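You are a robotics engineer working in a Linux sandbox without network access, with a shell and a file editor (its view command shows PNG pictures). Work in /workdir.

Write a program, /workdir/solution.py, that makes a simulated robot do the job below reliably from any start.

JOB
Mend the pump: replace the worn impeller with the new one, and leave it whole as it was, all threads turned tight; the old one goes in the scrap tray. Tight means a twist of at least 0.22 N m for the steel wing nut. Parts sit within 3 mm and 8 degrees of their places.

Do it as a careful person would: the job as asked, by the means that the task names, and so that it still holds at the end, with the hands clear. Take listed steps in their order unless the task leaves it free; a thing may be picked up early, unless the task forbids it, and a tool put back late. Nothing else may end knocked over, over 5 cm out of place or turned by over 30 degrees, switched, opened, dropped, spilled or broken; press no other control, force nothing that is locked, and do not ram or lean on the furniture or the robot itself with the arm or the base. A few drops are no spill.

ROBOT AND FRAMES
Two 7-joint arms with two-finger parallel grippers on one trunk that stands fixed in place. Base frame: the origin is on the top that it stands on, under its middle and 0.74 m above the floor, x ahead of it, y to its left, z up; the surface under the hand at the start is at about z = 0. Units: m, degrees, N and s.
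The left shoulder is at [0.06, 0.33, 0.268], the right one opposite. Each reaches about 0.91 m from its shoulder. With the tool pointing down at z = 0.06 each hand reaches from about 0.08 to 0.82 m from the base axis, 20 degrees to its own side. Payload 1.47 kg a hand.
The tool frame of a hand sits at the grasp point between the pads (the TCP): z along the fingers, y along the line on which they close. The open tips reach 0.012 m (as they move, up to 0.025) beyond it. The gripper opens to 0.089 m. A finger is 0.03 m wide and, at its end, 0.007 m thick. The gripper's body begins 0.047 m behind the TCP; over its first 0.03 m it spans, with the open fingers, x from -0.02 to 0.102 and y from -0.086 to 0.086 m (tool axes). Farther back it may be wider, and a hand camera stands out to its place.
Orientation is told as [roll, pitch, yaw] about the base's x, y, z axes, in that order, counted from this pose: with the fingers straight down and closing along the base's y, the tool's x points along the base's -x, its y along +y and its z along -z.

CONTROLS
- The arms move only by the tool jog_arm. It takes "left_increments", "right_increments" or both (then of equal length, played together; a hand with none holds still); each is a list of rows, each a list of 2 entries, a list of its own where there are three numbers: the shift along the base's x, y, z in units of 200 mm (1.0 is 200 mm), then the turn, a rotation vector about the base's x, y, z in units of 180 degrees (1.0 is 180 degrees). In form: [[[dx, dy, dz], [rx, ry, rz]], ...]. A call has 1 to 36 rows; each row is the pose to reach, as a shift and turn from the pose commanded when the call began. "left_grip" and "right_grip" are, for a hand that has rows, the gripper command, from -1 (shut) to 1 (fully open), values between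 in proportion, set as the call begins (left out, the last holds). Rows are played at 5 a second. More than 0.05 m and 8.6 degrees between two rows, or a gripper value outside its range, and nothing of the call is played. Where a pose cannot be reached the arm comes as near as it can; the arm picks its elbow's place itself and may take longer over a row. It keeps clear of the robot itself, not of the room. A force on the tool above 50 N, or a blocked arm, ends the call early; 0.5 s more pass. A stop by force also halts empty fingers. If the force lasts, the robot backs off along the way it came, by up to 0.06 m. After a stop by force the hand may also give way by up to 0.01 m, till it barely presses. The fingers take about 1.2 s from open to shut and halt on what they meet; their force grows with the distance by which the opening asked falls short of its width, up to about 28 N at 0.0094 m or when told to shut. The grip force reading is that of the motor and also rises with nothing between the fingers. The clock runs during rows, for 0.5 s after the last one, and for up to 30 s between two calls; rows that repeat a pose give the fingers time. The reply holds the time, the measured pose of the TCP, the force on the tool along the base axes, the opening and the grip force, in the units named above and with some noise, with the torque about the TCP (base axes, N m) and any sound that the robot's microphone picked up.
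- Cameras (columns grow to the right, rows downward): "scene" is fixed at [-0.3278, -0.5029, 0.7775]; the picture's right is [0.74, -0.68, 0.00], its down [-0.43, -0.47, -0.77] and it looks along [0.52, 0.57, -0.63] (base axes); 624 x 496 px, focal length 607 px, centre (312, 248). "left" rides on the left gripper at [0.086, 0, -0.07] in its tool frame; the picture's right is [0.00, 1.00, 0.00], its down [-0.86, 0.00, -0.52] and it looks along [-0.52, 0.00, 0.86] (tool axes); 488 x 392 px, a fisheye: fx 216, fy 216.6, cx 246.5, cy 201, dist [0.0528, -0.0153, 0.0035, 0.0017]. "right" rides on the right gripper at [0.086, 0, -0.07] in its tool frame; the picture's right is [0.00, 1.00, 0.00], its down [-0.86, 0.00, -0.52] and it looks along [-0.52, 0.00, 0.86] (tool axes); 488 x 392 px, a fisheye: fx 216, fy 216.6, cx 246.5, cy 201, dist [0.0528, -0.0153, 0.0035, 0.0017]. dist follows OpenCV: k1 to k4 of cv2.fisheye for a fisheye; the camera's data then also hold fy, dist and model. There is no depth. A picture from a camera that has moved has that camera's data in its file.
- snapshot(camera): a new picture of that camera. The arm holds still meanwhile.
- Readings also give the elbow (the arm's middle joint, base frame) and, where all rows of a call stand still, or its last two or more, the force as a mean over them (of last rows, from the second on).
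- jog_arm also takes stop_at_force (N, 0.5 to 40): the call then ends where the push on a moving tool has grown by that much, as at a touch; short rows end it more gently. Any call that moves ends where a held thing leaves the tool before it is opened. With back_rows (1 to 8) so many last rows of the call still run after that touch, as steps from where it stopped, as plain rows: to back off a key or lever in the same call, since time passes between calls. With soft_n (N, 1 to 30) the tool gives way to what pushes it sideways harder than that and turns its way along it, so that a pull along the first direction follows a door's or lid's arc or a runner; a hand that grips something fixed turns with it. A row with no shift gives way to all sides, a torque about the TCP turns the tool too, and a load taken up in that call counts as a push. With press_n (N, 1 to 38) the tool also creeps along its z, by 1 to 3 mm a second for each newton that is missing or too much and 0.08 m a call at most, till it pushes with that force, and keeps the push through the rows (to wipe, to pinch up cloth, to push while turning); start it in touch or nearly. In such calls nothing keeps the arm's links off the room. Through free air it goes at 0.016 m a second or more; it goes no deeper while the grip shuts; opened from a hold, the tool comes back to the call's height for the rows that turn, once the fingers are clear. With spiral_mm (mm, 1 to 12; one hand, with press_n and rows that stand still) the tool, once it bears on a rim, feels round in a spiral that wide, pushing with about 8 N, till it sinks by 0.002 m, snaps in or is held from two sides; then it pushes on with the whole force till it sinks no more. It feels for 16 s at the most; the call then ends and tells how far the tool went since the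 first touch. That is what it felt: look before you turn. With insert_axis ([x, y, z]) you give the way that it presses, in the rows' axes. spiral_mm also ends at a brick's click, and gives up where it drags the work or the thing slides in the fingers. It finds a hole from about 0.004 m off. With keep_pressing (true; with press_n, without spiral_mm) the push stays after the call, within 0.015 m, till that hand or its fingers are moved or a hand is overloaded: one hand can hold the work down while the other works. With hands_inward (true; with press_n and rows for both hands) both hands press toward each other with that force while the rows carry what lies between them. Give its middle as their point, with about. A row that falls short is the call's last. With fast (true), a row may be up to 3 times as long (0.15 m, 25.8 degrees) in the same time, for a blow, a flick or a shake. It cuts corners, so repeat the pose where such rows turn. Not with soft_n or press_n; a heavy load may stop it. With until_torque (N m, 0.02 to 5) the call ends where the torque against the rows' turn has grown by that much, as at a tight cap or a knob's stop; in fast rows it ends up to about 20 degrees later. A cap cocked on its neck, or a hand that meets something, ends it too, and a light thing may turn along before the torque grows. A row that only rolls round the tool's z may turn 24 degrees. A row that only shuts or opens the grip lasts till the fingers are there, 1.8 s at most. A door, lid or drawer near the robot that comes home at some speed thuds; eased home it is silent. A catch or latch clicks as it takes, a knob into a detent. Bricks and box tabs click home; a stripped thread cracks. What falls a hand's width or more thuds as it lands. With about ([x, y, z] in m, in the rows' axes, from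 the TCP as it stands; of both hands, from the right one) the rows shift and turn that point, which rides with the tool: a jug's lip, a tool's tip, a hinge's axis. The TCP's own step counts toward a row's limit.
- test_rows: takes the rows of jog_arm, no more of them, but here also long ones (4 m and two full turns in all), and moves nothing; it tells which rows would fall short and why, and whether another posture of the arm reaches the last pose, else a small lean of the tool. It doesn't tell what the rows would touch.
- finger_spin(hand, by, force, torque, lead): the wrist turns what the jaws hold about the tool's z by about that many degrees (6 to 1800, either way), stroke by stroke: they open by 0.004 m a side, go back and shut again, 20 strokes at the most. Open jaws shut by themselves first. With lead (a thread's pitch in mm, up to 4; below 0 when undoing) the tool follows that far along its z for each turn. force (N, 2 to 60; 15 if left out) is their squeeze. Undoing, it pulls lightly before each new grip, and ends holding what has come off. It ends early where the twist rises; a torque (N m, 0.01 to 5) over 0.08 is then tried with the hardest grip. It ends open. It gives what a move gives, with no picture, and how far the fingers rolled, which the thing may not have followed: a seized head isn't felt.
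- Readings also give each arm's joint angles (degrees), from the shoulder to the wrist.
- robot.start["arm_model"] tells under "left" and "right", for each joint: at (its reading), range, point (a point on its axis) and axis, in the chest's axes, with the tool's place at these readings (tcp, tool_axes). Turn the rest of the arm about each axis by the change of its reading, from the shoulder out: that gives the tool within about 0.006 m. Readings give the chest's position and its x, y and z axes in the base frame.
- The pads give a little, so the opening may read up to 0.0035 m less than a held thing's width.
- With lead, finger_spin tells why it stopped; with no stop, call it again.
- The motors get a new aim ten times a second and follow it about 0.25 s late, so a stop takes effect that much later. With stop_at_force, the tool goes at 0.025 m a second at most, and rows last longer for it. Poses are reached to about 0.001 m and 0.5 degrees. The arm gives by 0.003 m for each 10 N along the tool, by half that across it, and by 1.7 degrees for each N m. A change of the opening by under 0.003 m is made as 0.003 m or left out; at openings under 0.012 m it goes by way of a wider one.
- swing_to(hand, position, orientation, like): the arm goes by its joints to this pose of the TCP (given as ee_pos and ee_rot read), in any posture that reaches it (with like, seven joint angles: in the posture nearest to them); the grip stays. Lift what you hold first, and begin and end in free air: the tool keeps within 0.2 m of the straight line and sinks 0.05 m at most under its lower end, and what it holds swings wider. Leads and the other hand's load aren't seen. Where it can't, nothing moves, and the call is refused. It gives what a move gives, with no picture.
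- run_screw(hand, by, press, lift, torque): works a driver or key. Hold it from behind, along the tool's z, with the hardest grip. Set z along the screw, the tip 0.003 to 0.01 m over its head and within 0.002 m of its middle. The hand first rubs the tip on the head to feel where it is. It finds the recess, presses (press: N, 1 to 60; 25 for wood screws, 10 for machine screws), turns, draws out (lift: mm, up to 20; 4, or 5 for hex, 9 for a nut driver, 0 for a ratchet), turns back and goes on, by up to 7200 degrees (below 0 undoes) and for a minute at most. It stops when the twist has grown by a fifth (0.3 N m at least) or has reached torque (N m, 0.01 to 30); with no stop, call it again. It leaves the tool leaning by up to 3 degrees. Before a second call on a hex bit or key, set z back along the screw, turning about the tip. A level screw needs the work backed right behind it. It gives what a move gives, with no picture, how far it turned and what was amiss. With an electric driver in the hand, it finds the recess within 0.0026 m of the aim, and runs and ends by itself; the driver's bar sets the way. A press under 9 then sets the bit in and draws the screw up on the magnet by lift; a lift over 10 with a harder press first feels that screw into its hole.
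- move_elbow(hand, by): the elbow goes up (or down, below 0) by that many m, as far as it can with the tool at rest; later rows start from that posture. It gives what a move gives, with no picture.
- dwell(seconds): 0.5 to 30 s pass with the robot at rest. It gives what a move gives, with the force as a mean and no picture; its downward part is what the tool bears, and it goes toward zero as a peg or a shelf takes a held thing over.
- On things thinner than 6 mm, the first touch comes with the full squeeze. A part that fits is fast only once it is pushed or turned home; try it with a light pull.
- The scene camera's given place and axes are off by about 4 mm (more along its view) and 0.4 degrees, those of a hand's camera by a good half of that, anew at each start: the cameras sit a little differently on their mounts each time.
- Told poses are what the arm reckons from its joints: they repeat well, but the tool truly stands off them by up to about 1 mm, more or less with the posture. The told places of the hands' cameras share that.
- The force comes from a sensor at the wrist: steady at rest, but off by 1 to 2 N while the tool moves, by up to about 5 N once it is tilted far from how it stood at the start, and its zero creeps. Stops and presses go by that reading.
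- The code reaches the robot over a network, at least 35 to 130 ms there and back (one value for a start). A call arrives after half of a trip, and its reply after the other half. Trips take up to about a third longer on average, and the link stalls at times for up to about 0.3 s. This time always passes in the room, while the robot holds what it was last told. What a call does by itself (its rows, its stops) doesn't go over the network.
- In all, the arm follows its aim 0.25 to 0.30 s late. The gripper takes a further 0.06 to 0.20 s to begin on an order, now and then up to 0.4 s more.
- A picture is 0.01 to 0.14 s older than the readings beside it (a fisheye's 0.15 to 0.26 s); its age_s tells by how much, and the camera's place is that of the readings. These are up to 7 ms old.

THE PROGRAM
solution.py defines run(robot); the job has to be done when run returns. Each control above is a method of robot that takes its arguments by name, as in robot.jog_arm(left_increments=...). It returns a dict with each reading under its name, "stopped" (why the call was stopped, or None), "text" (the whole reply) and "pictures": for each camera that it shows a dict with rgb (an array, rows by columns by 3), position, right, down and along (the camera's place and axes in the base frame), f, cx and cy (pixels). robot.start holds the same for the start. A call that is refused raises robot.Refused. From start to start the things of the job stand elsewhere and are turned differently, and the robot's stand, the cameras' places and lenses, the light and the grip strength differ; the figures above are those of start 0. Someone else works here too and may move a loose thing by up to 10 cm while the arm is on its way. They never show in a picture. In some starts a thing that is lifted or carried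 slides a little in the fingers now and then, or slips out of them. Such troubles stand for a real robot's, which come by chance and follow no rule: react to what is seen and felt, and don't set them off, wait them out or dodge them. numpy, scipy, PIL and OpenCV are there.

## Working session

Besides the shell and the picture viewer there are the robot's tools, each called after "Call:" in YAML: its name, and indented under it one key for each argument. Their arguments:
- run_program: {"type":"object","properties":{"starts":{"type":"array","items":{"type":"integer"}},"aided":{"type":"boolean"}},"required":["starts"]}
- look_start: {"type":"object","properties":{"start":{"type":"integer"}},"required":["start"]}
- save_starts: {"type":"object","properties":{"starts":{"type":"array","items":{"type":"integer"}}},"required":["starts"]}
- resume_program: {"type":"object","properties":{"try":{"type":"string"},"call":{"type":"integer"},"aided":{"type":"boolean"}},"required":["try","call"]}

Start 0 reads:
time: 0.0
left_ee_pos: [0.3802, 0.0941, 0.3842]
left_ee_rot: [0.1, -0.1, 0.0]
left_wrist_force: [0.0, 0.0, 0.0]
left_wrist_torque: [0.0, 0.0, 0.0]
left_grip_width: 0.0888
left_grip_force: 0.0
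left_joint angles: [42.2, -14.6, -4.8, 106.5, -1.3, 88.1, -142.4]
left_elbow: [0.0449, 0.3491, 0.565]
right_ee_pos: [0.3378, -0.1974, 0.3905]
right_ee_rot: [0.1, -0.1, 0.1]
right_wrist_force: [0.0, 0.0, 0.0]
right_wrist_torque: [0.0, 0.0, 0.0]
right_grip_width: 0.0888
right_grip_force: 0.1
right_joint angles: [68.3, -37.3, -27.1, 118.3, -16.1, 95.6, -135.5]
right_elbow: [0.03, -0.4691, 0.529]
chest position: [-0.0001, -0.0001, 0.268]
chest axes: [[1.0, 0.0004, 0.0], [-0.0004, 1.0, 0.0], [0.0, 0.0, 1.0]]
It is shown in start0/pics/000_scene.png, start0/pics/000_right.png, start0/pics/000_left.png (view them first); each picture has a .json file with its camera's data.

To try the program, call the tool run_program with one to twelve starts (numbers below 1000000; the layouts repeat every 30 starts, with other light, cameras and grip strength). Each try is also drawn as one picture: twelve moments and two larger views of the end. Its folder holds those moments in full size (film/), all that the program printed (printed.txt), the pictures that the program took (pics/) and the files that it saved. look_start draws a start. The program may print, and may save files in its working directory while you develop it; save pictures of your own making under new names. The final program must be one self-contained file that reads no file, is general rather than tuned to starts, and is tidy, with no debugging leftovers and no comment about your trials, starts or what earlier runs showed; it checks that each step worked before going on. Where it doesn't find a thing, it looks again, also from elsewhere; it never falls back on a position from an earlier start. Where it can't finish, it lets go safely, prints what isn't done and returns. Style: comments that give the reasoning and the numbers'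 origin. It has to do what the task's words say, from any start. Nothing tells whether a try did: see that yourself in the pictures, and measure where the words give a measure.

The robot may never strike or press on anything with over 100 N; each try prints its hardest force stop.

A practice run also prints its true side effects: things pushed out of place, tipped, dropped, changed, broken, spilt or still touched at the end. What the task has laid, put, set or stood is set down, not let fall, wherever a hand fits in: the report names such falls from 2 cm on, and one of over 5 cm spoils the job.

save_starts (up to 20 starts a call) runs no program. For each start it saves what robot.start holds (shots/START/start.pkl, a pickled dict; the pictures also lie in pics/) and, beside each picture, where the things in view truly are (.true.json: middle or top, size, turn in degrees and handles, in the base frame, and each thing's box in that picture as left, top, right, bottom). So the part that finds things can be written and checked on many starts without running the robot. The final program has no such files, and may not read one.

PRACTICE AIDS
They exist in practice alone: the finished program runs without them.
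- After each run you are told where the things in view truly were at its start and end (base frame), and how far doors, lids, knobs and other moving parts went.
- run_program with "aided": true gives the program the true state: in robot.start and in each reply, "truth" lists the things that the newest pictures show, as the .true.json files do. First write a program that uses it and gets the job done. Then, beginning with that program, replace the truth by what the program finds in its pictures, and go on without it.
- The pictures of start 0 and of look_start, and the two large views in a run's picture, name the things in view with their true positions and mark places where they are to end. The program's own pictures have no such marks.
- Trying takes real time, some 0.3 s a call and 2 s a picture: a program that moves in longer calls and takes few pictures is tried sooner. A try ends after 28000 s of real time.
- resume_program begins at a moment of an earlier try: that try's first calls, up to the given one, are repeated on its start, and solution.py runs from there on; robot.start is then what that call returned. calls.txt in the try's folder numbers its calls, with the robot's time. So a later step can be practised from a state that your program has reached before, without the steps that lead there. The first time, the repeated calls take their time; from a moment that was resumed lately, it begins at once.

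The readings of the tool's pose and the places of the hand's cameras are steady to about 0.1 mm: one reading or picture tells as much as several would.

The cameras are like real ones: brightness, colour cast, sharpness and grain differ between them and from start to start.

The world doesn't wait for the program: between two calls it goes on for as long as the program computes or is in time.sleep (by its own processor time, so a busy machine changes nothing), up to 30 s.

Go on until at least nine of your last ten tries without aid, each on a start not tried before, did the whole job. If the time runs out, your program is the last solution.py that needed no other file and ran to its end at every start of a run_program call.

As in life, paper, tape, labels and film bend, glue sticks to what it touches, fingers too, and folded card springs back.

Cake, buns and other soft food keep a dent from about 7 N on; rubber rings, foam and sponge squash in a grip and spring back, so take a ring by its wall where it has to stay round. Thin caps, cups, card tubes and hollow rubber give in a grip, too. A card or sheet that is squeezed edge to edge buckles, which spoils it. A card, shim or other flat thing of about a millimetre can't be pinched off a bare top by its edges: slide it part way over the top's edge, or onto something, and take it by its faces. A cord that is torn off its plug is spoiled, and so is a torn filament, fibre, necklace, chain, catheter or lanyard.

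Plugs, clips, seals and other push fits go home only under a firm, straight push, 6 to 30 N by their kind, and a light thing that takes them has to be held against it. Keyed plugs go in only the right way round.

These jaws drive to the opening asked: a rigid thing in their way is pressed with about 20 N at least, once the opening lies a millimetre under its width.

```bash
cd /workdir; ls -laR . | head -50; for f in start0/pics/*.json; do echo $f; cat $f; echo; done; nproc; free -g; python3 -c "import cv2, scipy, numpy; print(cv2.__version__, scipy.__version__, numpy.__version__)"
```

```text
.:
total 16
drwxr-xr-x  4 agent agent 4096 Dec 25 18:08 .
drwxr-xr-x 22 root  root  4096 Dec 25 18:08 ..
drwxr-xr-x  2 agent agent 4096 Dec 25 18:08 pics
drwxr-xr-x  3 agent agent 4096 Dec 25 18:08 start0

./pics:
total 8
drwxr-xr-x 2 agent agent 4096 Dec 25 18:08 .
drwxr-xr-x 4 agent agent 4096 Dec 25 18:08 ..

./start0:
total 12
drwxr-xr-x 3 agent agent 4096 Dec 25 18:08 .
drwxr-xr-x 4 agent agent 4096 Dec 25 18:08 ..
drwxr-xr-x 2 agent agent 4096 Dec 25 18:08 pics

./start0/pics:
total 1100
drwxr-xr-x 2 agent agent   4096 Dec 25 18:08 .
drwxr-xr-x 3 agent agent   4096 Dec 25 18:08 ..
-rw-r--r-- 1 agent agent    271 Jan  1  1970 000_left.json
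-rw-r--r-- 1 agent agent 246779 Jan  1  1970 000_left.png
-rw-r--r-- 1 agent agent    267 Jan  1  1970 000_right.json
-rw-r--r-- 1 agent agent 319831 Jan  1  1970 000_right.png
-rw-r--r-- 1 agent agent    199 Jan  1  1970 000_scene.json
-rw-r--r-- 1 agent agent 530617 Jan  1  1970 000_scene.png
start0/pics/000_left.json
{"position": [0.2944, 0.0943, 0.4539], "right": [-0.0014, 1.0, 0.0011], "down": [0.8553, 0.0005, 0.5182], "along": [0.5182, 0.0016, -0.8553], "f": 216.0, "cx": 246.5, "cy": 201.0, "fy": 216.6, "dist": [0.0528, -0.0153, 0.0035, 0.0017], "model": "fisheye", "age_s": 0.178}
start0/pics/000_right.json
{"position": [0.2518, -0.1971, 0.461], "right": [-0.0011, 1.0, 0.0015], "down": [0.8553, 0.0003, 0.518], "along": [0.518, 0.0018, -0.8553], "f": 216.0, "cx": 246.5, "cy": 201.0, "fy": 216.6, "dist": [0.0528, -0.0153, 0.0035, 0.0017], "model": "fisheye", "age_s": 0.2}
start0/pics/000_scene.json
{"position": [-0.3278, -0.5029, 0.7775], "right": [0.7357, -0.6773, 0.0], "down": [-0.4285, -0.4654, -0.7744], "along": [0.5245, 0.5697, -0.6326], "f": 606.8, "cx": 312.0, "cy": 248.0, "age_s": 0.04}
2
               total        used        free      shared  buff/cache   available
Mem:               3           0           3           0           0           3
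Swap:              0           0           0
4.12.0 1.16.1 2.3.5
```

View /workdir/start0/pics/000_scene.png

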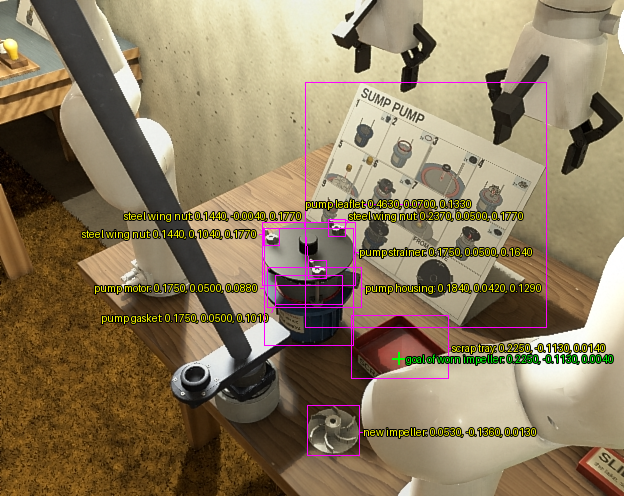

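View /workdir/start0/pics/000_right.png

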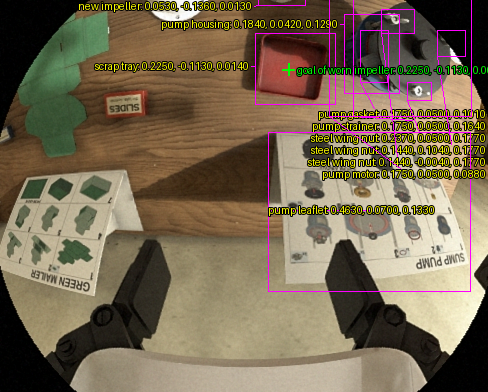

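View /workdir/start0/pics/000_left.png

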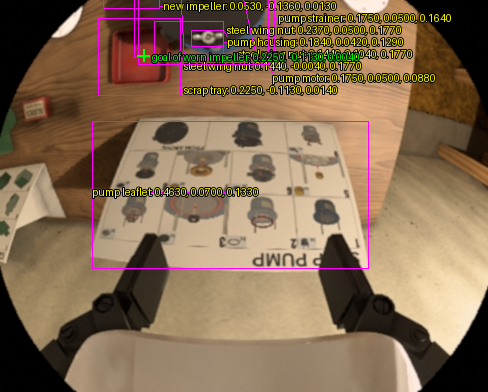

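Call:
save_starts:
  starts: [0,1,2,3,4,5,6,7,8,9,10,11,12,13,14,15,16,17,18,19]

```text
shots/0: start.pkl, pics/000_scene.true.json, pics/000_right.true.json, pics/000_left.true.json
shots/1: start.pkl, pics/000_scene.true.json, pics/000_right.true.json, pics/000_left.true.json
shots/2: start.pkl, pics/000_scene.true.json, pics/000_right.true.json, pics/000_left.true.json
shots/3: start.pkl, pics/000_scene.true.json, pics/000_right.true.json, pics/000_left.true.json
shots/4: start.pkl, pics/000_scene.true.json, pics/000_right.true.json, pics/000_left.true.json
shots/5: start.pkl, pics/000_scene.true.json, pics/000_right.true.json, pics/000_left.true.json
shots/6: start.pkl, pics/000_scene.true.json, pics/000_right.true.json, pics/000_left.true.json
shots/7: start.pkl, pics/000_scene.true.json, pics/000_right.true.json, pics/000_left.true.json
shots/8: start.pkl, pics/000_scene.true.json, pics/000_right.true.json, pics/000_left.true.json
shots/9: start.pkl, pics/000_scene.true.json, pics/000_right.true.json, pics/000_left.true.json
shots/10: start.pkl, pics/000_scene.true.json, pics/000_right.true.json, pics/000_left.true.json
shots/11: start.pkl, pics/000_scene.true.json, pics/000_right.true.json, pics/000_left.true.json
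shots/12: start.pkl, pics/000_scene.true.json, pics/000_right.true.json, pics/000_left.true.json
shots/13: start.pkl, pics/000_scene.true.json, pics/000_right.true.json, pics/000_left.true.json
shots/14: start.pkl, pics/000_scene.true.json, pics/000_right.true.json, pics/000_left.true.json
shots/15: start.pkl, pics/000_scene.true.json, pics/000_right.true.json, pics/000_left.true.json
shots/16: start.pkl, pics/000_scene.true.json, pics/000_right.true.json, pics/000_left.true.json
shots/17: start.pkl, pics/000_scene.true.json, pics/000_right.true.json, pics/000_left.true.json
shots/18: start.pkl, pics/000_scene.true.json, pics/000_right.true.json, pics/000_left.true.json
shots/19: start.pkl, pics/000_scene.true.json, pics/000_right.true.json, pics/000_left.true.json
```

```bash
cd /workdir; ls -R shots | head -40; cat shots/0/pics/*scene*.true.json
```

```text
shots:
0
1
10
11
12
13
14
15
16
17
18
19
2
3
4
5
6
7
8
9

shots/0:
pics
start.pkl

shots/0/pics:
000_left.json
000_left.png
000_left.true.json
000_right.json
000_right.png
000_right.true.json
000_scene.json
000_scene.png
000_scene.true.json

shots/1:
pics
start.pkl
{"time_s": 0.0, "things": [{"name": "pump gasket", "centre": [0.175, 0.05, 0.101], "size": [0.112, 0.112, 0.003], "yaw": -90.0, "tilt": 0, "foot_top_z": [0.1, 0.103], "box": [275, 275, 342, 304]}, {"name": "new impeller", "centre": [0.053, -0.136, 0.013], "size": [0.076, 0.076, 0.026], "yaw": 57.0, "tilt": 0, "foot_top_z": [0.0, 0.026], "box": [307, 405, 359, 455]}, {"name": "pump housing", "centre": [0.184, 0.042, 0.129], "size": [0.142, 0.124, 0.052], "yaw": -90.0, "tilt": 0, "foot_top_z": [0.103, 0.155], "box": [267, 267, 361, 307]}, {"name": "pump strainer", "centre": [0.175, 0.05, 0.164], "size": [0.146, 0.146, 0.05], "yaw": -90.0, "tilt": 0, "foot_top_z":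 [0.139, 0.189], "box": [262, 222, 355, 285]}, {"name": "steel wing nut", "centre": [0.237, 0.05, 0.177], "size": [0.035, 0.015, 0.02], "yaw": -90.0, "tilt": 0, "foot_top_z": [0.167, 0.186], "box": [328, 219, 345, 236]}, {"name": "steel wing nut", "centre": [0.144, 0.104, 0.177], "size": [0.035, 0.015, 0.02], "yaw": -90.0, "tilt": 0, "foot_top_z": [0.167, 0.186], "box": [263, 228, 279, 245]}, {"name": "steel wing nut", "centre": [0.144, -0.004, 0.177], "size": [0.035, 0.015, 0.02], "yaw": -90.0, "tilt": 0, "foot_top_z": [0.167, 0.186], "box": [308, 260, 326, 278]}, {"name": "scrap tray", "top": [0.225, -0.113, 0.004], "size": [0.116, 0.106], "yaw": 84.0}, {"name": "pump leaflet", "centre": [0.463, 0.07, 0.133], "size": [0.42, 0.193, 0.265], "yaw": -92.0, "tilt": 0, "foot_top_z": [0.0, 0.265], "box": [305, 82, 546, 327]}, {"name": "pump motor", "centre": [0.175, 0.05, 0.088], "size": [0.148, 0.148, 0.175], "yaw": -90.0, "tilt": 0, "foot_top_z": [0.0, 0.175], "box": [264, 228, 353, 345]}, {"name": "scrap tray", "centre": [0.225, -0.113, 0.014], "size": [0.125, 0.115, 0.028], "yaw": -96.0, "tilt": 0, "foot_top_z": [0.0, 0.028], "box": [351, 315, 448, 378]}]}
```

Call:
save_starts:
  starts: [20,21,22,23,24,25,26,27,28,29,30,31,32,33,34,35,36,37,38,39]

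```text
shots/20: start.pkl, pics/000_scene.true.json, pics/000_right.true.json, pics/000_left.true.json
shots/21: start.pkl, pics/000_scene.true.json, pics/000_right.true.json, pics/000_left.true.json
shots/22: start.pkl, pics/000_scene.true.json, pics/000_right.true.json, pics/000_left.true.json
shots/23: start.pkl, pics/000_scene.true.json, pics/000_right.true.json, pics/000_left.true.json
shots/24: start.pkl, pics/000_scene.true.json, pics/000_right.true.json, pics/000_left.true.json
shots/25: start.pkl, pics/000_scene.true.json, pics/000_right.true.json, pics/000_left.true.json
shots/26: start.pkl, pics/000_scene.true.json, pics/000_right.true.json, pics/000_left.true.json
shots/27: start.pkl, pics/000_scene.true.json, pics/000_right.true.json, pics/000_left.true.json
shots/28: start.pkl, pics/000_scene.true.json, pics/000_right.true.json, pics/000_left.true.json
shots/29: start.pkl, pics/000_scene.true.json, pics/000_right.true.json, pics/000_left.true.json
shots/30: start.pkl, pics/000_scene.true.json, pics/000_right.true.json, pics/000_left.true.json
shots/31: start.pkl, pics/000_scene.true.json, pics/000_right.true.json, pics/000_left.true.json
shots/32: start.pkl, pics/000_scene.true.json, pics/000_right.true.json, pics/000_left.true.json
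shots/33: start.pkl, pics/000_scene.true.json, pics/000_right.true.json, pics/000_left.true.json
shots/34: start.pkl, pics/000_scene.true.json, pics/000_right.true.json, pics/000_left.true.json
shots/35: start.pkl, pics/000_scene.true.json, pics/000_right.true.json, pics/000_left.true.json
shots/36: start.pkl, pics/000_scene.true.json, pics/000_right.true.json, pics/000_left.true.json
shots/37: start.pkl, pics/000_scene.true.json, pics/000_right.true.json, pics/000_left.true.json
shots/38: start.pkl, pics/000_scene.true.json, pics/000_right.true.json, pics/000_left.true.json
shots/39: start.pkl, pics/000_scene.true.json, pics/000_right.true.json, pics/000_left.true.json
```

```bash
cd /workdir; cat > summ.py <<'E'
import json,pickle,glob,sys
for s in range(40):
    seen={}
    for c in ['scene','left','right']:
        t=json.load(open(f'shots/{s}/pics/000_{c}.true.json'))
        for th in t['things']:
            if 'centre' in th: seen[(th['name'],tuple(th['centre']))]=th
    st=pickle.load(open(f'shots/{s}/start.pkl','rb'))
    print('---',s, st['left_ee_pos'], st['right_ee_pos'], st['chest position'])
    for k in sorted(seen):
        th=seen[k]; print('  ',th['name'],th['centre'],th['size'],th['yaw'],th['foot_top_z'])
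E
python3 summ.py | head -150; python3 -c "
import pickle
st=pickle.load(open('/workdir/shots/0/start.pkl','rb'))
for k,v in st.items():
    if k!='pictures': print(k,v)
print({k:list(v.keys()) for k,v in st['pictures'].items()})
"
```

```text
--- 0 [0.3802, 0.0941, 0.3842] [0.3378, -0.1974, 0.3905] [-0.0001, -0.0001, 0.268]
   new impeller [0.053, -0.136, 0.013] [0.076, 0.076, 0.026] 57.0 [0.0, 0.026]
   pump gasket [0.175, 0.05, 0.101] [0.112, 0.112, 0.003] -90.0 [0.1, 0.103]
   pump housing [0.184, 0.042, 0.129] [0.142, 0.124, 0.052] -90.0 [0.103, 0.155]
   pump leaflet [0.463, 0.07, 0.133] [0.42, 0.193, 0.265] -92.0 [0.0, 0.265]
   pump motor [0.175, 0.05, 0.088] [0.148, 0.148, 0.175] -90.0 [0.0, 0.175]
   pump strainer [0.175, 0.05, 0.164] [0.146, 0.146, 0.05] -90.0 [0.139, 0.189]
   scrap tray [0.225, -0.113, 0.014] [0.125, 0.115, 0.028] -96.0 [0.0, 0.028]
   steel wing nut [0.144, -0.004, 0.177] [0.035, 0.015, 0.02] -90.0 [0.167, 0.186]
   steel wing nut [0.144, 0.104, 0.177] [0.035, 0.015, 0.02] -90.0 [0.167, 0.186]
   steel wing nut [0.237, 0.05, 0.177] [0.035, 0.015, 0.02] -90.0 [0.167, 0.186]
--- 1 [0.3626, 0.1476, 0.4122] [0.3489, -0.1784, 0.4249] [-0.0001, -0.0001, 0.2681]
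   new impeller [0.112, -0.126, 0.013] [0.076, 0.076, 0.026] 46.0 [0.0, 0.026]
   pump gasket [0.175, 0.05, 0.101] [0.112, 0.112, 0.003] -90.0 [0.1, 0.103]
   pump housing [0.184, 0.042, 0.129] [0.142, 0.124, 0.052] -90.0 [0.103, 0.155]
   pump leaflet [0.415, 0.165, 0.133] [0.42, 0.193, 0.265] -98.0 [0.0, 0.265]
   pump motor [0.175, 0.05, 0.088] [0.148, 0.148, 0.175] -90.0 [0.0, 0.175]
   pump strainer [0.175, 0.05, 0.164] [0.146, 0.146, 0.05] -90.0 [0.139, 0.189]
   scrap tray [0.245, -0.156, 0.014] [0.125, 0.115, 0.028] -94.0 [0.0, 0.028]
   steel wing nut [0.144, -0.004, 0.177] [0.035, 0.015, 0.02] -90.0 [0.167, 0.186]
   steel wing nut [0.144, 0.104, 0.177] [0.035, 0.015, 0.02] -90.0 [0.167, 0.186]
   steel wing nut [0.237, 0.05, 0.177] [0.035, 0.015, 0.02] -90.0 [0.167, 0.186]
--- 2 [0.3729, 0.1197, 0.3953] [0.3191, -0.2271, 0.4332] [0.0, -0.0, 0.268]
   new impeller [0.032, -0.159, 0.013] [0.076, 0.076, 0.026] 25.0 [0.0, 0.026]
   pump gasket [0.175, 0.05, 0.101] [0.112, 0.112, 0.003] -90.0 [0.1, 0.103]
   pump housing [0.184, 0.042, 0.129] [0.142, 0.124, 0.052] -90.0 [0.103, 0.155]
   pump leaflet [0.464, 0.207, 0.133] [0.42, 0.193, 0.265] -101.0 [0.0, 0.265]
   pump motor [0.175, 0.05, 0.088] [0.148, 0.148, 0.175] -90.0 [0.0, 0.175]
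   pump strainer [0.175, 0.05, 0.164] [0.146, 0.146, 0.05] -90.0 [0.139, 0.189]
   scrap tray [0.287, -0.186, 0.014] [0.125, 0.115, 0.028] -81.0 [0.0, 0.028]
   steel wing nut [0.144, -0.004, 0.177] [0.035, 0.015, 0.02] -90.0 [0.167, 0.186]
   steel wing nut [0.144, 0.104, 0.177] [0.035, 0.015, 0.02] -90.0 [0.167, 0.186]
   steel wing nut [0.237, 0.05, 0.177] [0.035, 0.015, 0.02] -90.0 [0.167, 0.186]
--- 3 [0.4556, 0.0799, 0.4068] [0.325, -0.2186, 0.3843] [-0.0, -0.0002, 0.2678]
   new impeller [0.098, -0.216, 0.013] [0.076, 0.076, 0.026] -166.0 [0.0, 0.026]
   pump gasket [0.175, 0.05, 0.101] [0.112, 0.112, 0.003] -90.0 [0.1, 0.103]
   pump housing [0.184, 0.042, 0.129] [0.142, 0.124, 0.052] -90.0 [0.103, 0.155]
   pump leaflet [0.479, 0.068, 0.133] [0.42, 0.193, 0.265] -104.0 [0.0, 0.265]
   pump motor [0.175, 0.05, 0.088] [0.148, 0.148, 0.175] -90.0 [0.0, 0.175]
   pump strainer [0.175, 0.05, 0.164] [0.146, 0.146, 0.05] -90.0 [0.139, 0.189]
   scrap tray [0.245, -0.168, 0.014] [0.125, 0.115, 0.028] -96.0 [0.0, 0.028]
   slide box [0.28, -0.46, 0.01] [0.1, 0.054, 0.019] -94.0 [0.0, 0.019]
   steel wing nut [0.144, -0.004, 0.177] [0.035, 0.015, 0.02] -90.0 [0.167, 0.186]
   steel wing nut [0.144, 0.104, 0.177] [0.035, 0.015, 0.02] -90.0 [0.167, 0.186]
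   steel wing nut [0.237, 0.05, 0.177] [0.035, 0.015, 0.02] -90.0 [0.167, 0.186]
--- 4 [0.3709, 0.1253, 0.4287] [0.3314, -0.2089, 0.3988] [-0.0, 0.0002, 0.2681]
   new impeller [0.086, -0.149, 0.013] [0.076, 0.076, 0.026] 93.0 [0.0, 0.026]
   pump gasket [0.175, 0.05, 0.101] [0.112, 0.112, 0.003] -90.0 [0.1, 0.103]
   pump housing [0.184, 0.042, 0.129] [0.142, 0.124, 0.052] -90.0 [0.103, 0.155]
   pump leaflet [0.516, 0.079, 0.133] [0.42, 0.193, 0.265] -91.0 [0.0, 0.265]
   pump motor [0.175, 0.05, 0.088] [0.148, 0.148, 0.175] -90.0 [0.0, 0.175]
   pump strainer [0.175, 0.05, 0.164] [0.146, 0.146, 0.05] -90.0 [0.139, 0.189]
   scrap tray [0.324, -0.181, 0.014] [0.125, 0.115, 0.028] -98.0 [0.0, 0.028]
   steel wing nut [0.144, -0.004, 0.177] [0.035, 0.015, 0.02] -90.0 [0.167, 0.186]
   steel wing nut [0.144, 0.104, 0.177] [0.035, 0.015, 0.02] -90.0 [0.167, 0.186]
   steel wing nut [0.237, 0.05, 0.177] [0.035, 0.015, 0.02] -90.0 [0.167, 0.186]
--- 5 [0.3712, 0.1257, 0.4168] [0.3615, -0.1489, 0.4253] [-0.0001, -0.0, 0.2679]
   new impeller [0.09, -0.13, 0.013] [0.076, 0.076, 0.026] -16.0 [0.0, 0.026]
   pump gasket [0.175, 0.05, 0.101] [0.112, 0.112, 0.003] -90.0 [0.1, 0.103]
   pump housing [0.184, 0.042, 0.129] [0.142, 0.124, 0.052] -90.0 [0.103, 0.155]
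   pump leaflet [0.424, 0.188, 0.133] [0.42, 0.193, 0.265] -104.0 [0.0, 0.265]
   pump motor [0.175, 0.05, 0.088] [0.148, 0.148, 0.175] -90.0 [0.0, 0.175]
   pump strainer [0.175, 0.05, 0.164] [0.146, 0.146, 0.05] -90.0 [0.139, 0.189]
   scrap tray [0.296, -0.148, 0.014] [0.125, 0.115, 0.028] 104.0 [0.0, 0.028]
   steel wing nut [0.144, -0.004, 0.177] [0.035, 0.015, 0.02] -90.0 [0.167, 0.186]
   steel wing nut [0.144, 0.104, 0.177] [0.035, 0.015, 0.02] -90.0 [0.167, 0.186]
   steel wing nut [0.237, 0.05, 0.177] [0.035, 0.015, 0.02] -90.0 [0.167, 0.186]
--- 6 [0.3646, 0.1427, 0.47] [0.3517, -0.1717, 0.4326] [0.0001, -0.0001, 0.2681]
   new impeller [0.075, -0.113, 0.013] [0.076, 0.076, 0.026] -45.0 [0.0, 0.026]
   pump gasket [0.175, 0.05, 0.101] [0.112, 0.112, 0.003] -90.0 [0.1, 0.103]
   pump housing [0.184, 0.042, 0.129] [0.142, 0.124, 0.052] -90.0 [0.103, 0.155]
   pump leaflet [0.426, 0.208, 0.133] [0.42, 0.193, 0.265] -97.0 [0.0, 0.265]
   pump strainer [0.175, 0.05, 0.164] [0.146, 0.146, 0.05] -90.0 [0.139, 0.189]
   scrap tray [0.363, -0.147, 0.014] [0.125, 0.115, 0.028] -78.0 [0.0, 0.028]
   steel wing nut [0.144, -0.004, 0.177] [0.035, 0.015, 0.02] -90.0 [0.167, 0.186]
   steel wing nut [0.144, 0.104, 0.177] [0.035, 0.015, 0.02] -90.0 [0.167, 0.186]
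   steel wing nut [0.237, 0.05, 0.177] [0.035, 0.015, 0.02] -90.0 [0.167, 0.186]
--- 7 [0.3663, 0.1375, 0.4167] [0.3438, -0.1888, 0.3947] [-0.0, -0.0002, 0.2679]
   new impeller [0.14, -0.128, 0.013] [0.076, 0.076, 0.026] -86.0 [0.0, 0.026]
   pump gasket [0.175, 0.05, 0.101] [0.112, 0.112, 0.003] -90.0 [0.1, 0.103]
   pump housing [0.184, 0.042, 0.129] [0.142, 0.124, 0.052] -90.0 [0.103, 0.155]
   pump leaflet [0.429, 0.17, 0.133] [0.42, 0.193, 0.265] -83.0 [0.0, 0.265]
   pump motor [0.175, 0.05, 0.088] [0.148, 0.148, 0.175] -90.0 [0.0, 0.175]
   pump strainer [0.175, 0.05, 0.164] [0.146, 0.146, 0.05] -90.0 [0.139, 0.189]
   scrap tray [0.344, -0.168, 0.014] [0.125, 0.115, 0.028] -53.0 [0.0, 0.028]
   steel wing nut [0.144, -0.004, 0.177] [0.035, 0.015, 0.02] -90.0 [0.167, 0.186]
   steel wing nut [0.144, 0.104, 0.177] [0.035, 0.015, 0.02] -90.0 [0.167, 0.186]
   steel wing nut [0.237, 0.05, 0.177] [0.035, 0.015, 0.02] -90.0 [0.167, 0.186]
--- 8 [0.3648, 0.1429, 0.4094] [0.3459, -0.1828, 0.3964] [0.0001, -0.0001, 0.2679]
   new impeller [0.025, -0.128, 0.013] [0.076, 0.076, 0.026] 94.0 [0.0, 0.026]
   pump gasket [0.175, 0.05, 0.101] [0.112, 0.112, 0.003] -90.0 [0.1, 0.103]
   pump housing [0.184, 0.042, 0.129] [0.142, 0.124, 0.052] -90.0 [0.103, 0.155]
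   pump leaflet [0.445, 0.149, 0.133] [0.42, 0.193, 0.265] -75.0 [0.0, 0.265]
   pump motor [0.175, 0.05, 0.088] [0.148, 0.148, 0.175] -90.0 [0.0, 0.175]
   pump strainer [0.175, 0.05, 0.164] [0.146, 0.146, 0.05] -90.0 [0.139, 0.189]
   scrap tray [0.201, -0.137, 0.014] [0.125, 0.115, 0.028] -101.0 [0.0, 0.028]
   steel wing nut [0.144, -0.004, 0.177] [0.035, 0.015, 0.02] -90.0 [0.167, 0.186]
   steel wing nut [0.144, 0.104, 0.177] [0.035, 0.015, 0.02] -90.0 [0.167, 0.186]
   steel wing nut [0.237, 0.05, 0.177] [0.035, 0.015, 0.02] -90.0 [0.167, 0.186]
--- 9 [0.392, -0.0023, 0.4349] [0.4118, -0.4587, 0.3952] [-0.0002, 0.0001, 0.2679]
   mailer leaflet [0.534, -0.76, 0.133] [0.42, 0.193, 0.265] -90.0 [0.0, 0.265]
   new impeller [0.035, -0.194, 0.013] [0.076, 0.076, 0.026] 74.0 [0.0, 0.026]
   pump gasket [0.175, 0.0, 0.101] [0.112, 0.112, 0.003] -90.0 [0.1, 0.103]
   pump housing [0.184, -0.008, 0.129] [0.142, 0.124, 0.052] -90.0 [0.103, 0.155]
   pump leaflet [0.431, 0.14, 0.133] [0.42, 0.193, 0.265] -73.0 [0.0, 0.265]
   pump motor [0.175, 0.0, 0.088] [0.148, 0.148, 0.175] -90.0 [0.0, 0.175]
   pump strainer [0.175, 0.0, 0.164] [0.146, 0.146, 0.05] -90.0 [0.139, 0.189]
   slide box [0.28, -0.51, 0.01] [0.1, 0.054, 0.019] -94.0 [0.0, 0.019]
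   steel wing nut [0.144, -0.054, 0.177] [0.035, 0.015, 0.02] -90.0 [0.167, 0.186]
   steel wing nut [0.144, 0.054, 0.177] [0.035, 0.015, 0.02] -90.0 [0.167, 0.186]
   steel wing nut [0.237, 0.0, 0.177] [0.035, 0.015, 0.02] -90.0 [0.167, 0.186]
--- 10 [0.3814, 0.0883, 0.458] [0.3296, -0.2107, 0.4642] [-0.0, 0.0001, 0.2679]
   new impeller [0.076, -0.209, 0.013] [0.076, 0.076, 0.026] -55.0 [0.0, 0.026]
   pump gasket [0.175, 0.05, 0.101] [0.112, 0.112, 0.003] -90.0 [0.1, 0.103]
   pump housing [0.184, 0.042, 0.129] [0.142, 0.124, 0.052] -90.0 [0.103, 0.155]
   pump leaflet [0.43, 0.201, 0.133] [0.42, 0.193, 0.265] -82.0 [0.0, 0.265]
   pump strainer [0.175, 0.05, 0.164] [0.146, 0.146, 0.05] -90.0 [0.139, 0.189]
   steel wing nut [0.144, -0.004, 0.177] [0.035, 0.015, 0.02] -90.0 [0.167, 0.186]
   steel wing nut [0.144, 0.104, 0.177] [0.035, 0.015, 0.02] -90.0 [0.167, 0.186]
   steel wing nut [0.237, 0.05, 0.177] [0.035, 0.015, 0.02] -90.0 [0.167, 0.186]
--- 11 [0.3795, 0.0944, 0.3915] [0.3431, -0.1876, 0.4384] [0.0003, 0.0001, 0.2679]
   new impeller [0.102, -0.185, 0.013] [0.076, 0.076, 0.026] -35.0 [0.0, 0.026]
   pump gasket [0.175, 0.05, 0.101] [0.112, 0.112, 0.003] -90.0 [0.1, 0.103]
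   pump housing [0.184, 0.042, 0.129] [0.142, 0.124, 0.052] -90.0 [0.103, 0.155]
   pump leaflet [0.514, -0.003, 0.133] [0.42, 0.193, 0.265] -95.0 [0.0, 0.265]
   pump motor [0.175, 0.05, 0.088] [0.148, 0.148, 0.175] -90.0 [0.0, 0.175]
   pump strainer [0.175, 0.05, 0.164] [0.146, 0.146, 0.05] -90.0 [0.139, 0.189]
   scrap tray [0.274, -0.18, 0.014] [0.125, 0.115, 0.028] -124.0 [0.0, 0.028]
   steel wing nut [0.144, -0.004, 0.177] [0.035, 0.015, 0.02] -90.0 [0.167, 0.186]
   steel wing nut [0.144, 0.104, 0.177] [0.035, 0.015, 0.02] -90.0 [0.167, 0.186]
   steel wing nut [0.237, 0.05, 0.177] [0.035, 0.015, 0.02] -90.0 [0.167, 0.186]
--- 12 [0.3189, 0.0302, 0.376] [0.3044, -0.2466, 0.4469] [-0.0, 0.0, 0.268]
   new impeller [0.062, -0.186, 0.013] [0.076, 0.076, 0.026] -139.0 [0.0, 0.026]
   pump gasket [0.175, 0.05, 0.101] [0.112, 0.112, 0.003] -90.0 [0.1, 0.103]
   pump housing [0.184, 0.042, 0.129] [0.142, 0.124, 0.052] -90.0 [0.103, 0.155]
   pump leaflet [0.476, -0.014, 0.133] [0.42, 0.193, 0.265] -89.0 [0.0, 0.265]
   pump motor [0.175, 0.05, 0.088] [0.148, 0.148, 0.175] -90.0 [0.0, 0.175]
   pump strainer [0.175, 0.05, 0.164] [0.146, 0.146, 0.05] -90.0 [0.139, 0.189]
   scrap tray [0.216, -0.182, 0.014] [0.125, 0.115, 0.028] -81.0 [0.0, 0.028]
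   steel wing nut [0.144, -0.004, 0.177] [0.035, 0.015, 0.02] -90.0 [0.167, 0.186]
   steel wing nut [0.144, 0.104, 0.177] [0.035, 0.015, 0.02] -90.0 [0.167, 0.186]
   steel wing nut [0.237, 0.05, 0.177] [0.035, 0.015, 0.02] -90.0 [0.167, 0.186]
--- 13 [0.3205, 0.0039, 0.4637] [0.3037, -0.2482, 0.4218] [-0.0, 0.0, 0.2678]
   new impeller [0.01, -0.22, 0.013] [0.076, 0.076, 0.026] 24.0 [0.0, 0.026]
   pump gasket [0.175, 0.05, 0.101] [0.112, 0.112, 0.003] -90.0 [0.1, 0.103]
   pump housing [0.184, 0.042, 0.129] [0.142, 0.124, 0.052] -90.0 [0.103, 0.155]
   pump leaflet [0.401, 0.137, 0.133] [0.42, 0.193, 0.265] -82.0 [0.0, 0.265]
   pump motor [0.175, 0.05, 0.088] [0.148, 0.148, 0.175] -90.0 [0.0, 0.175]
   pump strainer [0.175, 0.05, 0.164] [0.146, 0.146, 0.05] -90.0 [0.139, 0.189]
   scrap tray [0.179, -0.189, 0.014] [0.125, 0.115, 0.028] -91.0 [0.0, 0.028]
stopped None
text time: 0.0
left_ee_pos: [0.3802, 0.0941, 0.3842]
left_ee_rot: [0.1, -0.1, 0.0]
left_wrist_force: [0.0, 0.0, 0.0]
left_wrist_torque: [0.0, 0.0, 0.0]
left_grip_width: 0.0888
left_grip_force: 0.0
left_joint angles: [42.2, -14.6, -4.8, 106.5, -1.3, 88.1, -142.4]
left_elbow: [0.0449, 0.3491, 0.565]
right_ee_pos: [0.3378, -0.1974, 0.3905]
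right_ee_rot: [0.1, -0.1, 0.1]
right_wrist_force: [0.0, 0.0, 0.0]
right_wrist_torque: [0.0, 0.0, 0.0]
right_grip_width: 0.0888
right_grip_force: 0.1
right_joint angles: [68.3, -37.3, -27.1, 118.3, -16.1, 95.6, -135.5]
right_elbow: [0.03, -0.4691, 0.529]
chest position: [-0.0001, -0.0001, 0.268]
chest axes: [[1.0, 0.0004, 0.0], [-0.0004, 1.0, 0.0], [0.0, 0.0, 1.0]]
time 0.0
left_ee_pos [0.3802, 0.0941, 0.3842]
left_ee_rot [0.1, -0.1, 0.0]
left_wrist_force [0.0, 0.0, 0.0]
left_wrist_torque [0.0, 0.0, 0.0]
left_grip_width 0.0888
left_grip_force 0.0
left_joint angles [42.2, -14.6, -4.8, 106.5, -1.3, 88.1, -142.4]
left_elbow [0.0449, 0.3491, 0.565]
right_ee_pos [0.3378, -0.1974, 0.3905]
right_ee_rot [0.1, -0.1, 0.1]
right_wrist_force [0.0, 0.0, 0.0]
right_wrist_torque [0.0, 0.0, 0.0]
right_grip_width 0.0888
right_grip_force 0.1
right_joint angles [68.3, -37.3, -27.1, 118.3, -16.1, 95.6, -135.5]
right_elbow [0.03, -0.4691, 0.529]
chest position [-0.0001, -0.0001, 0.268]
chest axes [[1.0, 0.0004, 0.0], [-0.0004, 1.0, 0.0], [0.0, 0.0, 1.0]]
arm_model {'left': {'at': [42.23, -14.64, -4.82, 106.46, -1.3, 88.12, -142.37], 'range': [[-175.0, 175.0], [-116.0, 118.0], [-175.0, 175.0], [-3.0, 181.0], [-175.0, 175.0], [-95.0, 178.0], [-175.0, 175.0]], 'point': [[0.06, 0.33, 0.0], [0.06, 0.33, 0.0], [0.0052, 0.3798, 0.2835], [0.0456, 0.349, 0.2967], [0.3198, 0.1399, 0.3631], [0.3198, 0.1399, 0.3631], [0.3801, 0.0937, 0.2661]], 'axis': [[0.0, 0.0, -1.0], [0.6721, 0.7405, 0.0], [0.1872, -0.1699, -0.9675], [0.6095, 0.7925, -0.0213], [-0.7919, 0.6098, 0.0325], [0.6102, 0.7923, 0.0014], [-0.0011, -0.001, 1.0]], 'slides': [False, False, False, False, False, False, False], 'tcp': [0.3803, 0.0938, 0.1163], 'tool_axes': [[-1.0, -0.0005, -0.0011], [-0.0005, 1.0, 0.001], [0.0011, 0.001, -1.0]]}, 'right':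 {'at': [68.29, -37.32, -27.13, 118.26, -16.12, 95.55, -135.54], 'range': [[-175.0, 175.0], [-116.0, 118.0], [-175.0, 175.0], [-3.0, 181.0], [-175.0, 175.0], [-95.0, 178.0], [-175.0, 175.0]], 'point': [[0.06, -0.33, 0.0], [0.06, -0.33, 0.0], [-0.0057, -0.495, 0.2331], [0.0303, -0.4694, 0.2614], [0.2833, -0.251, 0.3692], [0.2833, -0.251, 0.3692], [0.3376, -0.1976, 0.2724]], 'axis': [[0.0, 0.0, 1.0], [-0.9291, 0.3699, 0.0], [-0.2242, -0.5632, 0.7953], [-0.6927, 0.6661, 0.2764], [0.7099, 0.6974, 0.0986], [-0.7008, 0.7134, 0.0001], [0.0012, 0.0014, -1.0]], 'slides': [False, False, False, False, False, False, False], 'tcp': [0.3378, -0.1974, 0.1226], 'tool_axes': [[-1.0, -0.0006, -0.0012], [-0.0006, 1.0, 0.0014], [0.0012, 0.0014, -1.0]]}}
{'scene': ['position', 'right', 'down', 'along', 'f', 'cx', 'cy', 'age_s', 'rgb'], 'right': ['position', 'right', 'down', 'along', 'f', 'cx', 'cy', 'fy', 'dist', 'model', 'age_s', 'rgb'], 'left': ['position', 'right', 'down', 'along', 'f', 'cx', 'cy', 'fy', 'dist', 'model', 'age_s', 'rgb']}Traceback (most recent call last):
  File "/workdir/summ.py", line 11, in <module>
    th=seen[k]; print('  ',th['name'],th['centre'],th['size'],th['yaw'],th['foot_top_z'])
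                                                   ~~^^^^^^^^
KeyError: 'size'
Exception ignored on flushing sys.stdout:
BrokenPipeError: [Errno 32] Broken pipe
```

```bash
cd /workdir; cat > summ.py <<'E'
import json,pickle,glob,sys
for s in range(40):
    seen={}
    for c in ['scene','left','right']:
        t=json.load(open(f'shots/{s}/pics/000_{c}.true.json'))
        for th in t['things']:
            if 'centre' in th: seen[th['name']]=th
    st=pickle.load(open(f'shots/{s}/start.pkl','rb'))
    def g(n):
        th=seen.get(n)
        return '%s %4.0f'%(th['centre'][:2],th.get('yaw',0)) if th else None
    print(s,'pump',g('pump gasket'),'imp',g('new impeller'),'tray',g('scrap tray'),'leaf',g('pump leaflet'),[ (k,seen[k]['centre'],seen[k].get('size')) for k in seen if not k.startswith(('pump','steel','scrap','new'))], 'cam',st['pictures']['scene']['position'])
E
python3 summ.py; cat > mont.py <<'E'
import sys,cv2,numpy as np
def mont(files,cols,out,scale=1):
    ims=[cv2.imread(f) for f in files]
    ims=[cv2.resize(i,None,fx=scale,fy=scale,interpolation=cv2.INTER_AREA if scale<1 else cv2.INTER_CUBIC) for i in ims]
    h=max(i.shape[0] for i in ims); w=max(i.shape[1] for i in ims)
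    rows=(len(ims)+cols-1)//cols
    M=np.zeros((rows*h,cols*w,3),np.uint8)
    for k,i in enumerate(ims):
        M[k//cols*h:k//cols*h+i.shape[0],k%cols*w:k%cols*w+i.shape[1]]=i
        cv2.putText(M,files[k][-32:],(k%cols*w+2,k//cols*h+12),0,0.4,(0,255,255),1)
    cv2.imwrite(out,M)
if __name__=='__main__':
    mont(sys.argv[4:],int(sys.argv[2]),sys.argv[1],float(sys.argv[3]))
E
python3 mont.py pics/m1.png 3 1 shots/{1,6,9,10,13,17}/pics/000_scene.png
python3 -c "
import cv2
i=cv2.imread('shots/0/pics/000_scene.png')
cv2.imwrite('pics/z.png',cv2.resize(i[70:470,240:560],None,fx=3.5,fy=3.5,interpolation=cv2.INTER_CUBIC))"
```

```text
0 pump [0.175, 0.05]  -90 imp [0.053, -0.136]   57 tray [0.225, -0.113]  -96 leaf [0.463, 0.07]  -92 [] cam [-0.3278 -0.5029  0.7775]
1 pump [0.175, 0.05]  -90 imp [0.112, -0.126]   46 tray [0.245, -0.156]  -94 leaf [0.415, 0.165]  -98 [] cam [-0.4011 -0.4593  1.2078]
2 pump [0.175, 0.05]  -90 imp [0.032, -0.159]   25 tray [0.287, -0.186]  -81 leaf [0.464, 0.207] -101 [] cam [-0.3978 -0.4812  0.8211]
3 pump [0.175, 0.05]  -90 imp [0.098, -0.216] -166 tray [0.245, -0.168]  -96 leaf [0.479, 0.068] -104 [('slide box', [0.28, -0.46, 0.01], [0.1, 0.054, 0.019])] cam [-0.2269 -0.3618  0.9357]
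4 pump [0.175, 0.05]  -90 imp [0.086, -0.149]   93 tray [0.324, -0.181]  -98 leaf [0.516, 0.079]  -91 [] cam [-0.0728 -0.4735  0.9599]
5 pump [0.175, 0.05]  -90 imp [0.09, -0.13]  -16 tray [0.296, -0.148]  104 leaf [0.424, 0.188] -104 [] cam [-0.3509 -0.5078  0.76  ]
6 pump [0.175, 0.05]  -90 imp [0.075, -0.113]  -45 tray [0.363, -0.147]  -78 leaf [0.426, 0.208]  -97 [] cam [-0.3985 -0.3848  0.8593]
7 pump [0.175, 0.05]  -90 imp [0.14, -0.128]  -86 tray [0.344, -0.168]  -53 leaf [0.429, 0.17]  -83 [] cam [-0.7245 -1.0685  1.1046]
8 pump [0.175, 0.05]  -90 imp [0.025, -0.128]   94 tray [0.201, -0.137] -101 leaf [0.445, 0.149]  -75 [] cam [-0.0764  0.0137  1.0621]
9 pump [0.175, 0.0]  -90 imp [0.035, -0.194]   74 tray None leaf [0.431, 0.14]  -73 [('slide box', [0.28, -0.51, 0.01], [0.1, 0.054, 0.019]), ('mailer leaflet', [0.534, -0.76, 0.133], [0.42, 0.193, 0.265])] cam [-0.0968 -0.0043  0.7868]
10 pump [0.175, 0.05]  -90 imp [0.076, -0.209]  -55 tray None leaf [0.43, 0.201]  -82 [] cam [-0.4578 -1.0655  1.2813]
11 pump [0.175, 0.05]  -90 imp [0.102, -0.185]  -35 tray [0.274, -0.18] -124 leaf [0.514, -0.003]  -95 [] cam [-0.3046 -0.4442  0.863 ]
12 pump [0.175, 0.05]  -90 imp [0.062, -0.186] -139 tray [0.216, -0.182]  -81 leaf [0.476, -0.014]  -89 [] cam [-0.2134 -0.4816  0.9037]
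13 pump [0.175, 0.05]  -90 imp [0.01, -0.22]   24 tray [0.179, -0.189]  -91 leaf [0.401, 0.137]  -82 [] cam [-0.28   -0.4823  0.8822]
14 pump [0.175, 0.1]  -90 imp [0.05, -0.149]   -1 tray [0.183, -0.075] -108 leaf [0.47, 0.088]  -76 [] cam [-0.7765  0.5059  0.8194]
15 pump [0.175, 0.05]  -90 imp [0.108, -0.153]  -16 tray [0.276, -0.145] -125 leaf [0.451, 0.199]  -95 [] cam [-0.4848 -0.6209  1.0904]
16 pump [0.175, 0.05]  -90 imp [0.126, -0.126]  -13 tray None leaf [0.473, 0.063]  -91 [] cam [-0.0933  0.1631  1.0442]
17 pump [0.175, 0.05]  -90 imp [0.136, -0.203]   20 tray [0.298, -0.19]  -66 leaf [0.446, 0.214]  -89 [('slide box', [0.28, -0.46, 0.01], [0.1, 0.054, 0.019])] cam [-0.1068 -0.4128  0.9536]
18 pump [0.175, 0.05]  -90 imp [0.032, -0.115]   62 tray None leaf [0.446, 0.073]  -91 [] cam [-0.4685 -0.7337  1.0234]
19 pump [0.175, 0.05]  -90 imp [0.053, -0.215]   27 tray [0.251, -0.164]  117 leaf [0.502, 0.128]  -83 [] cam [-0.2176 -0.6648  1.2247]
20 pump [0.175, 0.05]  -90 imp [0.025, -0.197]  113 tray None leaf [0.413, 0.203] -101 [('slide box', [0.28, -0.46, 0.01], [0.1, 0.054, 0.019])] cam [-0.3692 -0.6194  0.707 ]
21 pump [0.175, 0.0]  -90 imp [0.05, -0.157]   57 tray None leaf [0.476, 0.015]  -81 [] cam [-0.3456  0.2071  0.9081]
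22 pump [0.175, 0.0]  -90 imp [0.045, -0.156]  -76 tray [0.277, -0.252]  -94 leaf [0.427, 0.071]  -74 [('slide box', [0.28, -0.51, 0.01], [0.1, 0.054, 0.019]), ('mailer leaflet', [0.534, -0.76, 0.133], [0.42, 0.193, 0.265]), ('green mailer left lid wing', [0.274, -0.664, 0.002], None)] cam [-0.4313  0.2341  0.8753]
23 pump [0.175, 0.05]  -90 imp [0.07, -0.192] -102 tray [0.275, -0.13]  -66 leaf [0.501, 0.241]  -87 [] cam [-0.6521 -1.104   1.1364]
24 pump [0.175, 0.0]  -90 imp [0.072, -0.151]  155 tray None leaf [0.45, 0.027]  -86 [('slide box', [0.28, -0.51, 0.01], [0.1, 0.054, 0.019])] cam [-0.0619  0.0935  1.0526]
25 pump [0.175, 0.05]  -90 imp [0.042, -0.161]   28 tray [0.301, -0.138] -114 leaf [0.509, 0.06]  -94 [] cam [-0.3719 -0.774   1.0712]
26 pump [0.175, 0.05]  -90 imp [0.028, -0.19]  -13 tray [0.218, -0.175]  176 leaf [0.479, 0.019]  -99 [('slide box', [0.28, -0.46, 0.01], [0.1, 0.054, 0.019])] cam [-0.5342 -0.6613  1.1139]
27 pump [0.175, 0.05]  -90 imp [0.034, -0.195] -133 tray None leaf [0.47, 0.107]  -83 [] cam [-0.092  -0.0071  1.0909]
28 pump [0.175, 0.05]  -90 imp [0.024, -0.136] -161 tray [0.301, -0.199]  -57 leaf [0.386, 0.22]  -90 [] cam [-0.307  -0.7019  0.6913]
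29 pump [0.175, 0.05]  -90 imp [0.093, -0.123]   58 tray None leaf [0.437, 0.217]  -97 [] cam [-0.4442 -0.6157  1.1185]
30 pump [0.175, 0.05]  -90 imp [0.053, -0.136]   57 tray None leaf [0.463, 0.07]  -92 [] cam [-0.3822 -0.4014  0.8239]
31 pump [0.175, 0.05]  -90 imp [0.112, -0.127]   46 tray [0.245, -0.156]  -94 leaf [0.416, 0.165]  -98 [] cam [-0.3309 -0.4552  0.7614]
32 pump [0.175, 0.05]  -90 imp [0.032, -0.159]   25 tray [0.287, -0.186]  -81 leaf [0.464, 0.207] -101 [('slide box', [0.28, -0.46, 0.01], [0.1, 0.054, 0.019])] cam [-0.4113 -0.4169  0.8646]
33 pump [0.175, 0.05]  -90 imp [0.098, -0.216] -166 tray [0.245, -0.168]  -96 leaf [0.479, 0.068] -104 [('slide box', [0.28, -0.46, 0.01], [0.1, 0.054, 0.019])] cam [-0.3831 -0.536   0.7182]
34 pump [0.175, 0.05]  -90 imp [0.086, -0.149]   93 tray [0.324, -0.181]  -98 leaf [0.516, 0.079]  -91 [] cam [-0.3608 -0.4657  0.8113]
35 pump [0.175, 0.05]  -90 imp [0.09, -0.13]  -16 tray [0.296, -0.148]  104 leaf [0.424, 0.188] -104 [] cam [-0.4741 -0.3743  0.758 ]
36 pump [0.175, 0.05]  -90 imp [0.075, -0.113]  -45 tray [0.363, -0.147]  -78 leaf [0.426, 0.208]  -97 [] cam [-0.3624 -0.4826  0.8056]
37 pump [0.175, 0.05]  -90 imp [0.14, -0.128]  -86 tray None leaf [0.43, 0.17]  -83 [] cam [-0.1398 -0.5459  0.8693]
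38 pump [0.175, 0.05]  -90 imp [0.025, -0.128]   94 tray [0.201, -0.137] -101 leaf [0.445, 0.149]  -75 [] cam [-0.2064 -0.4955  0.8215]
39 pump [0.175, 0.0]  -90 imp [0.035, -0.194]   74 tray None leaf [0.431, 0.14]  -73 [] cam [ 0.1342 -0.8362  0.7034]
```

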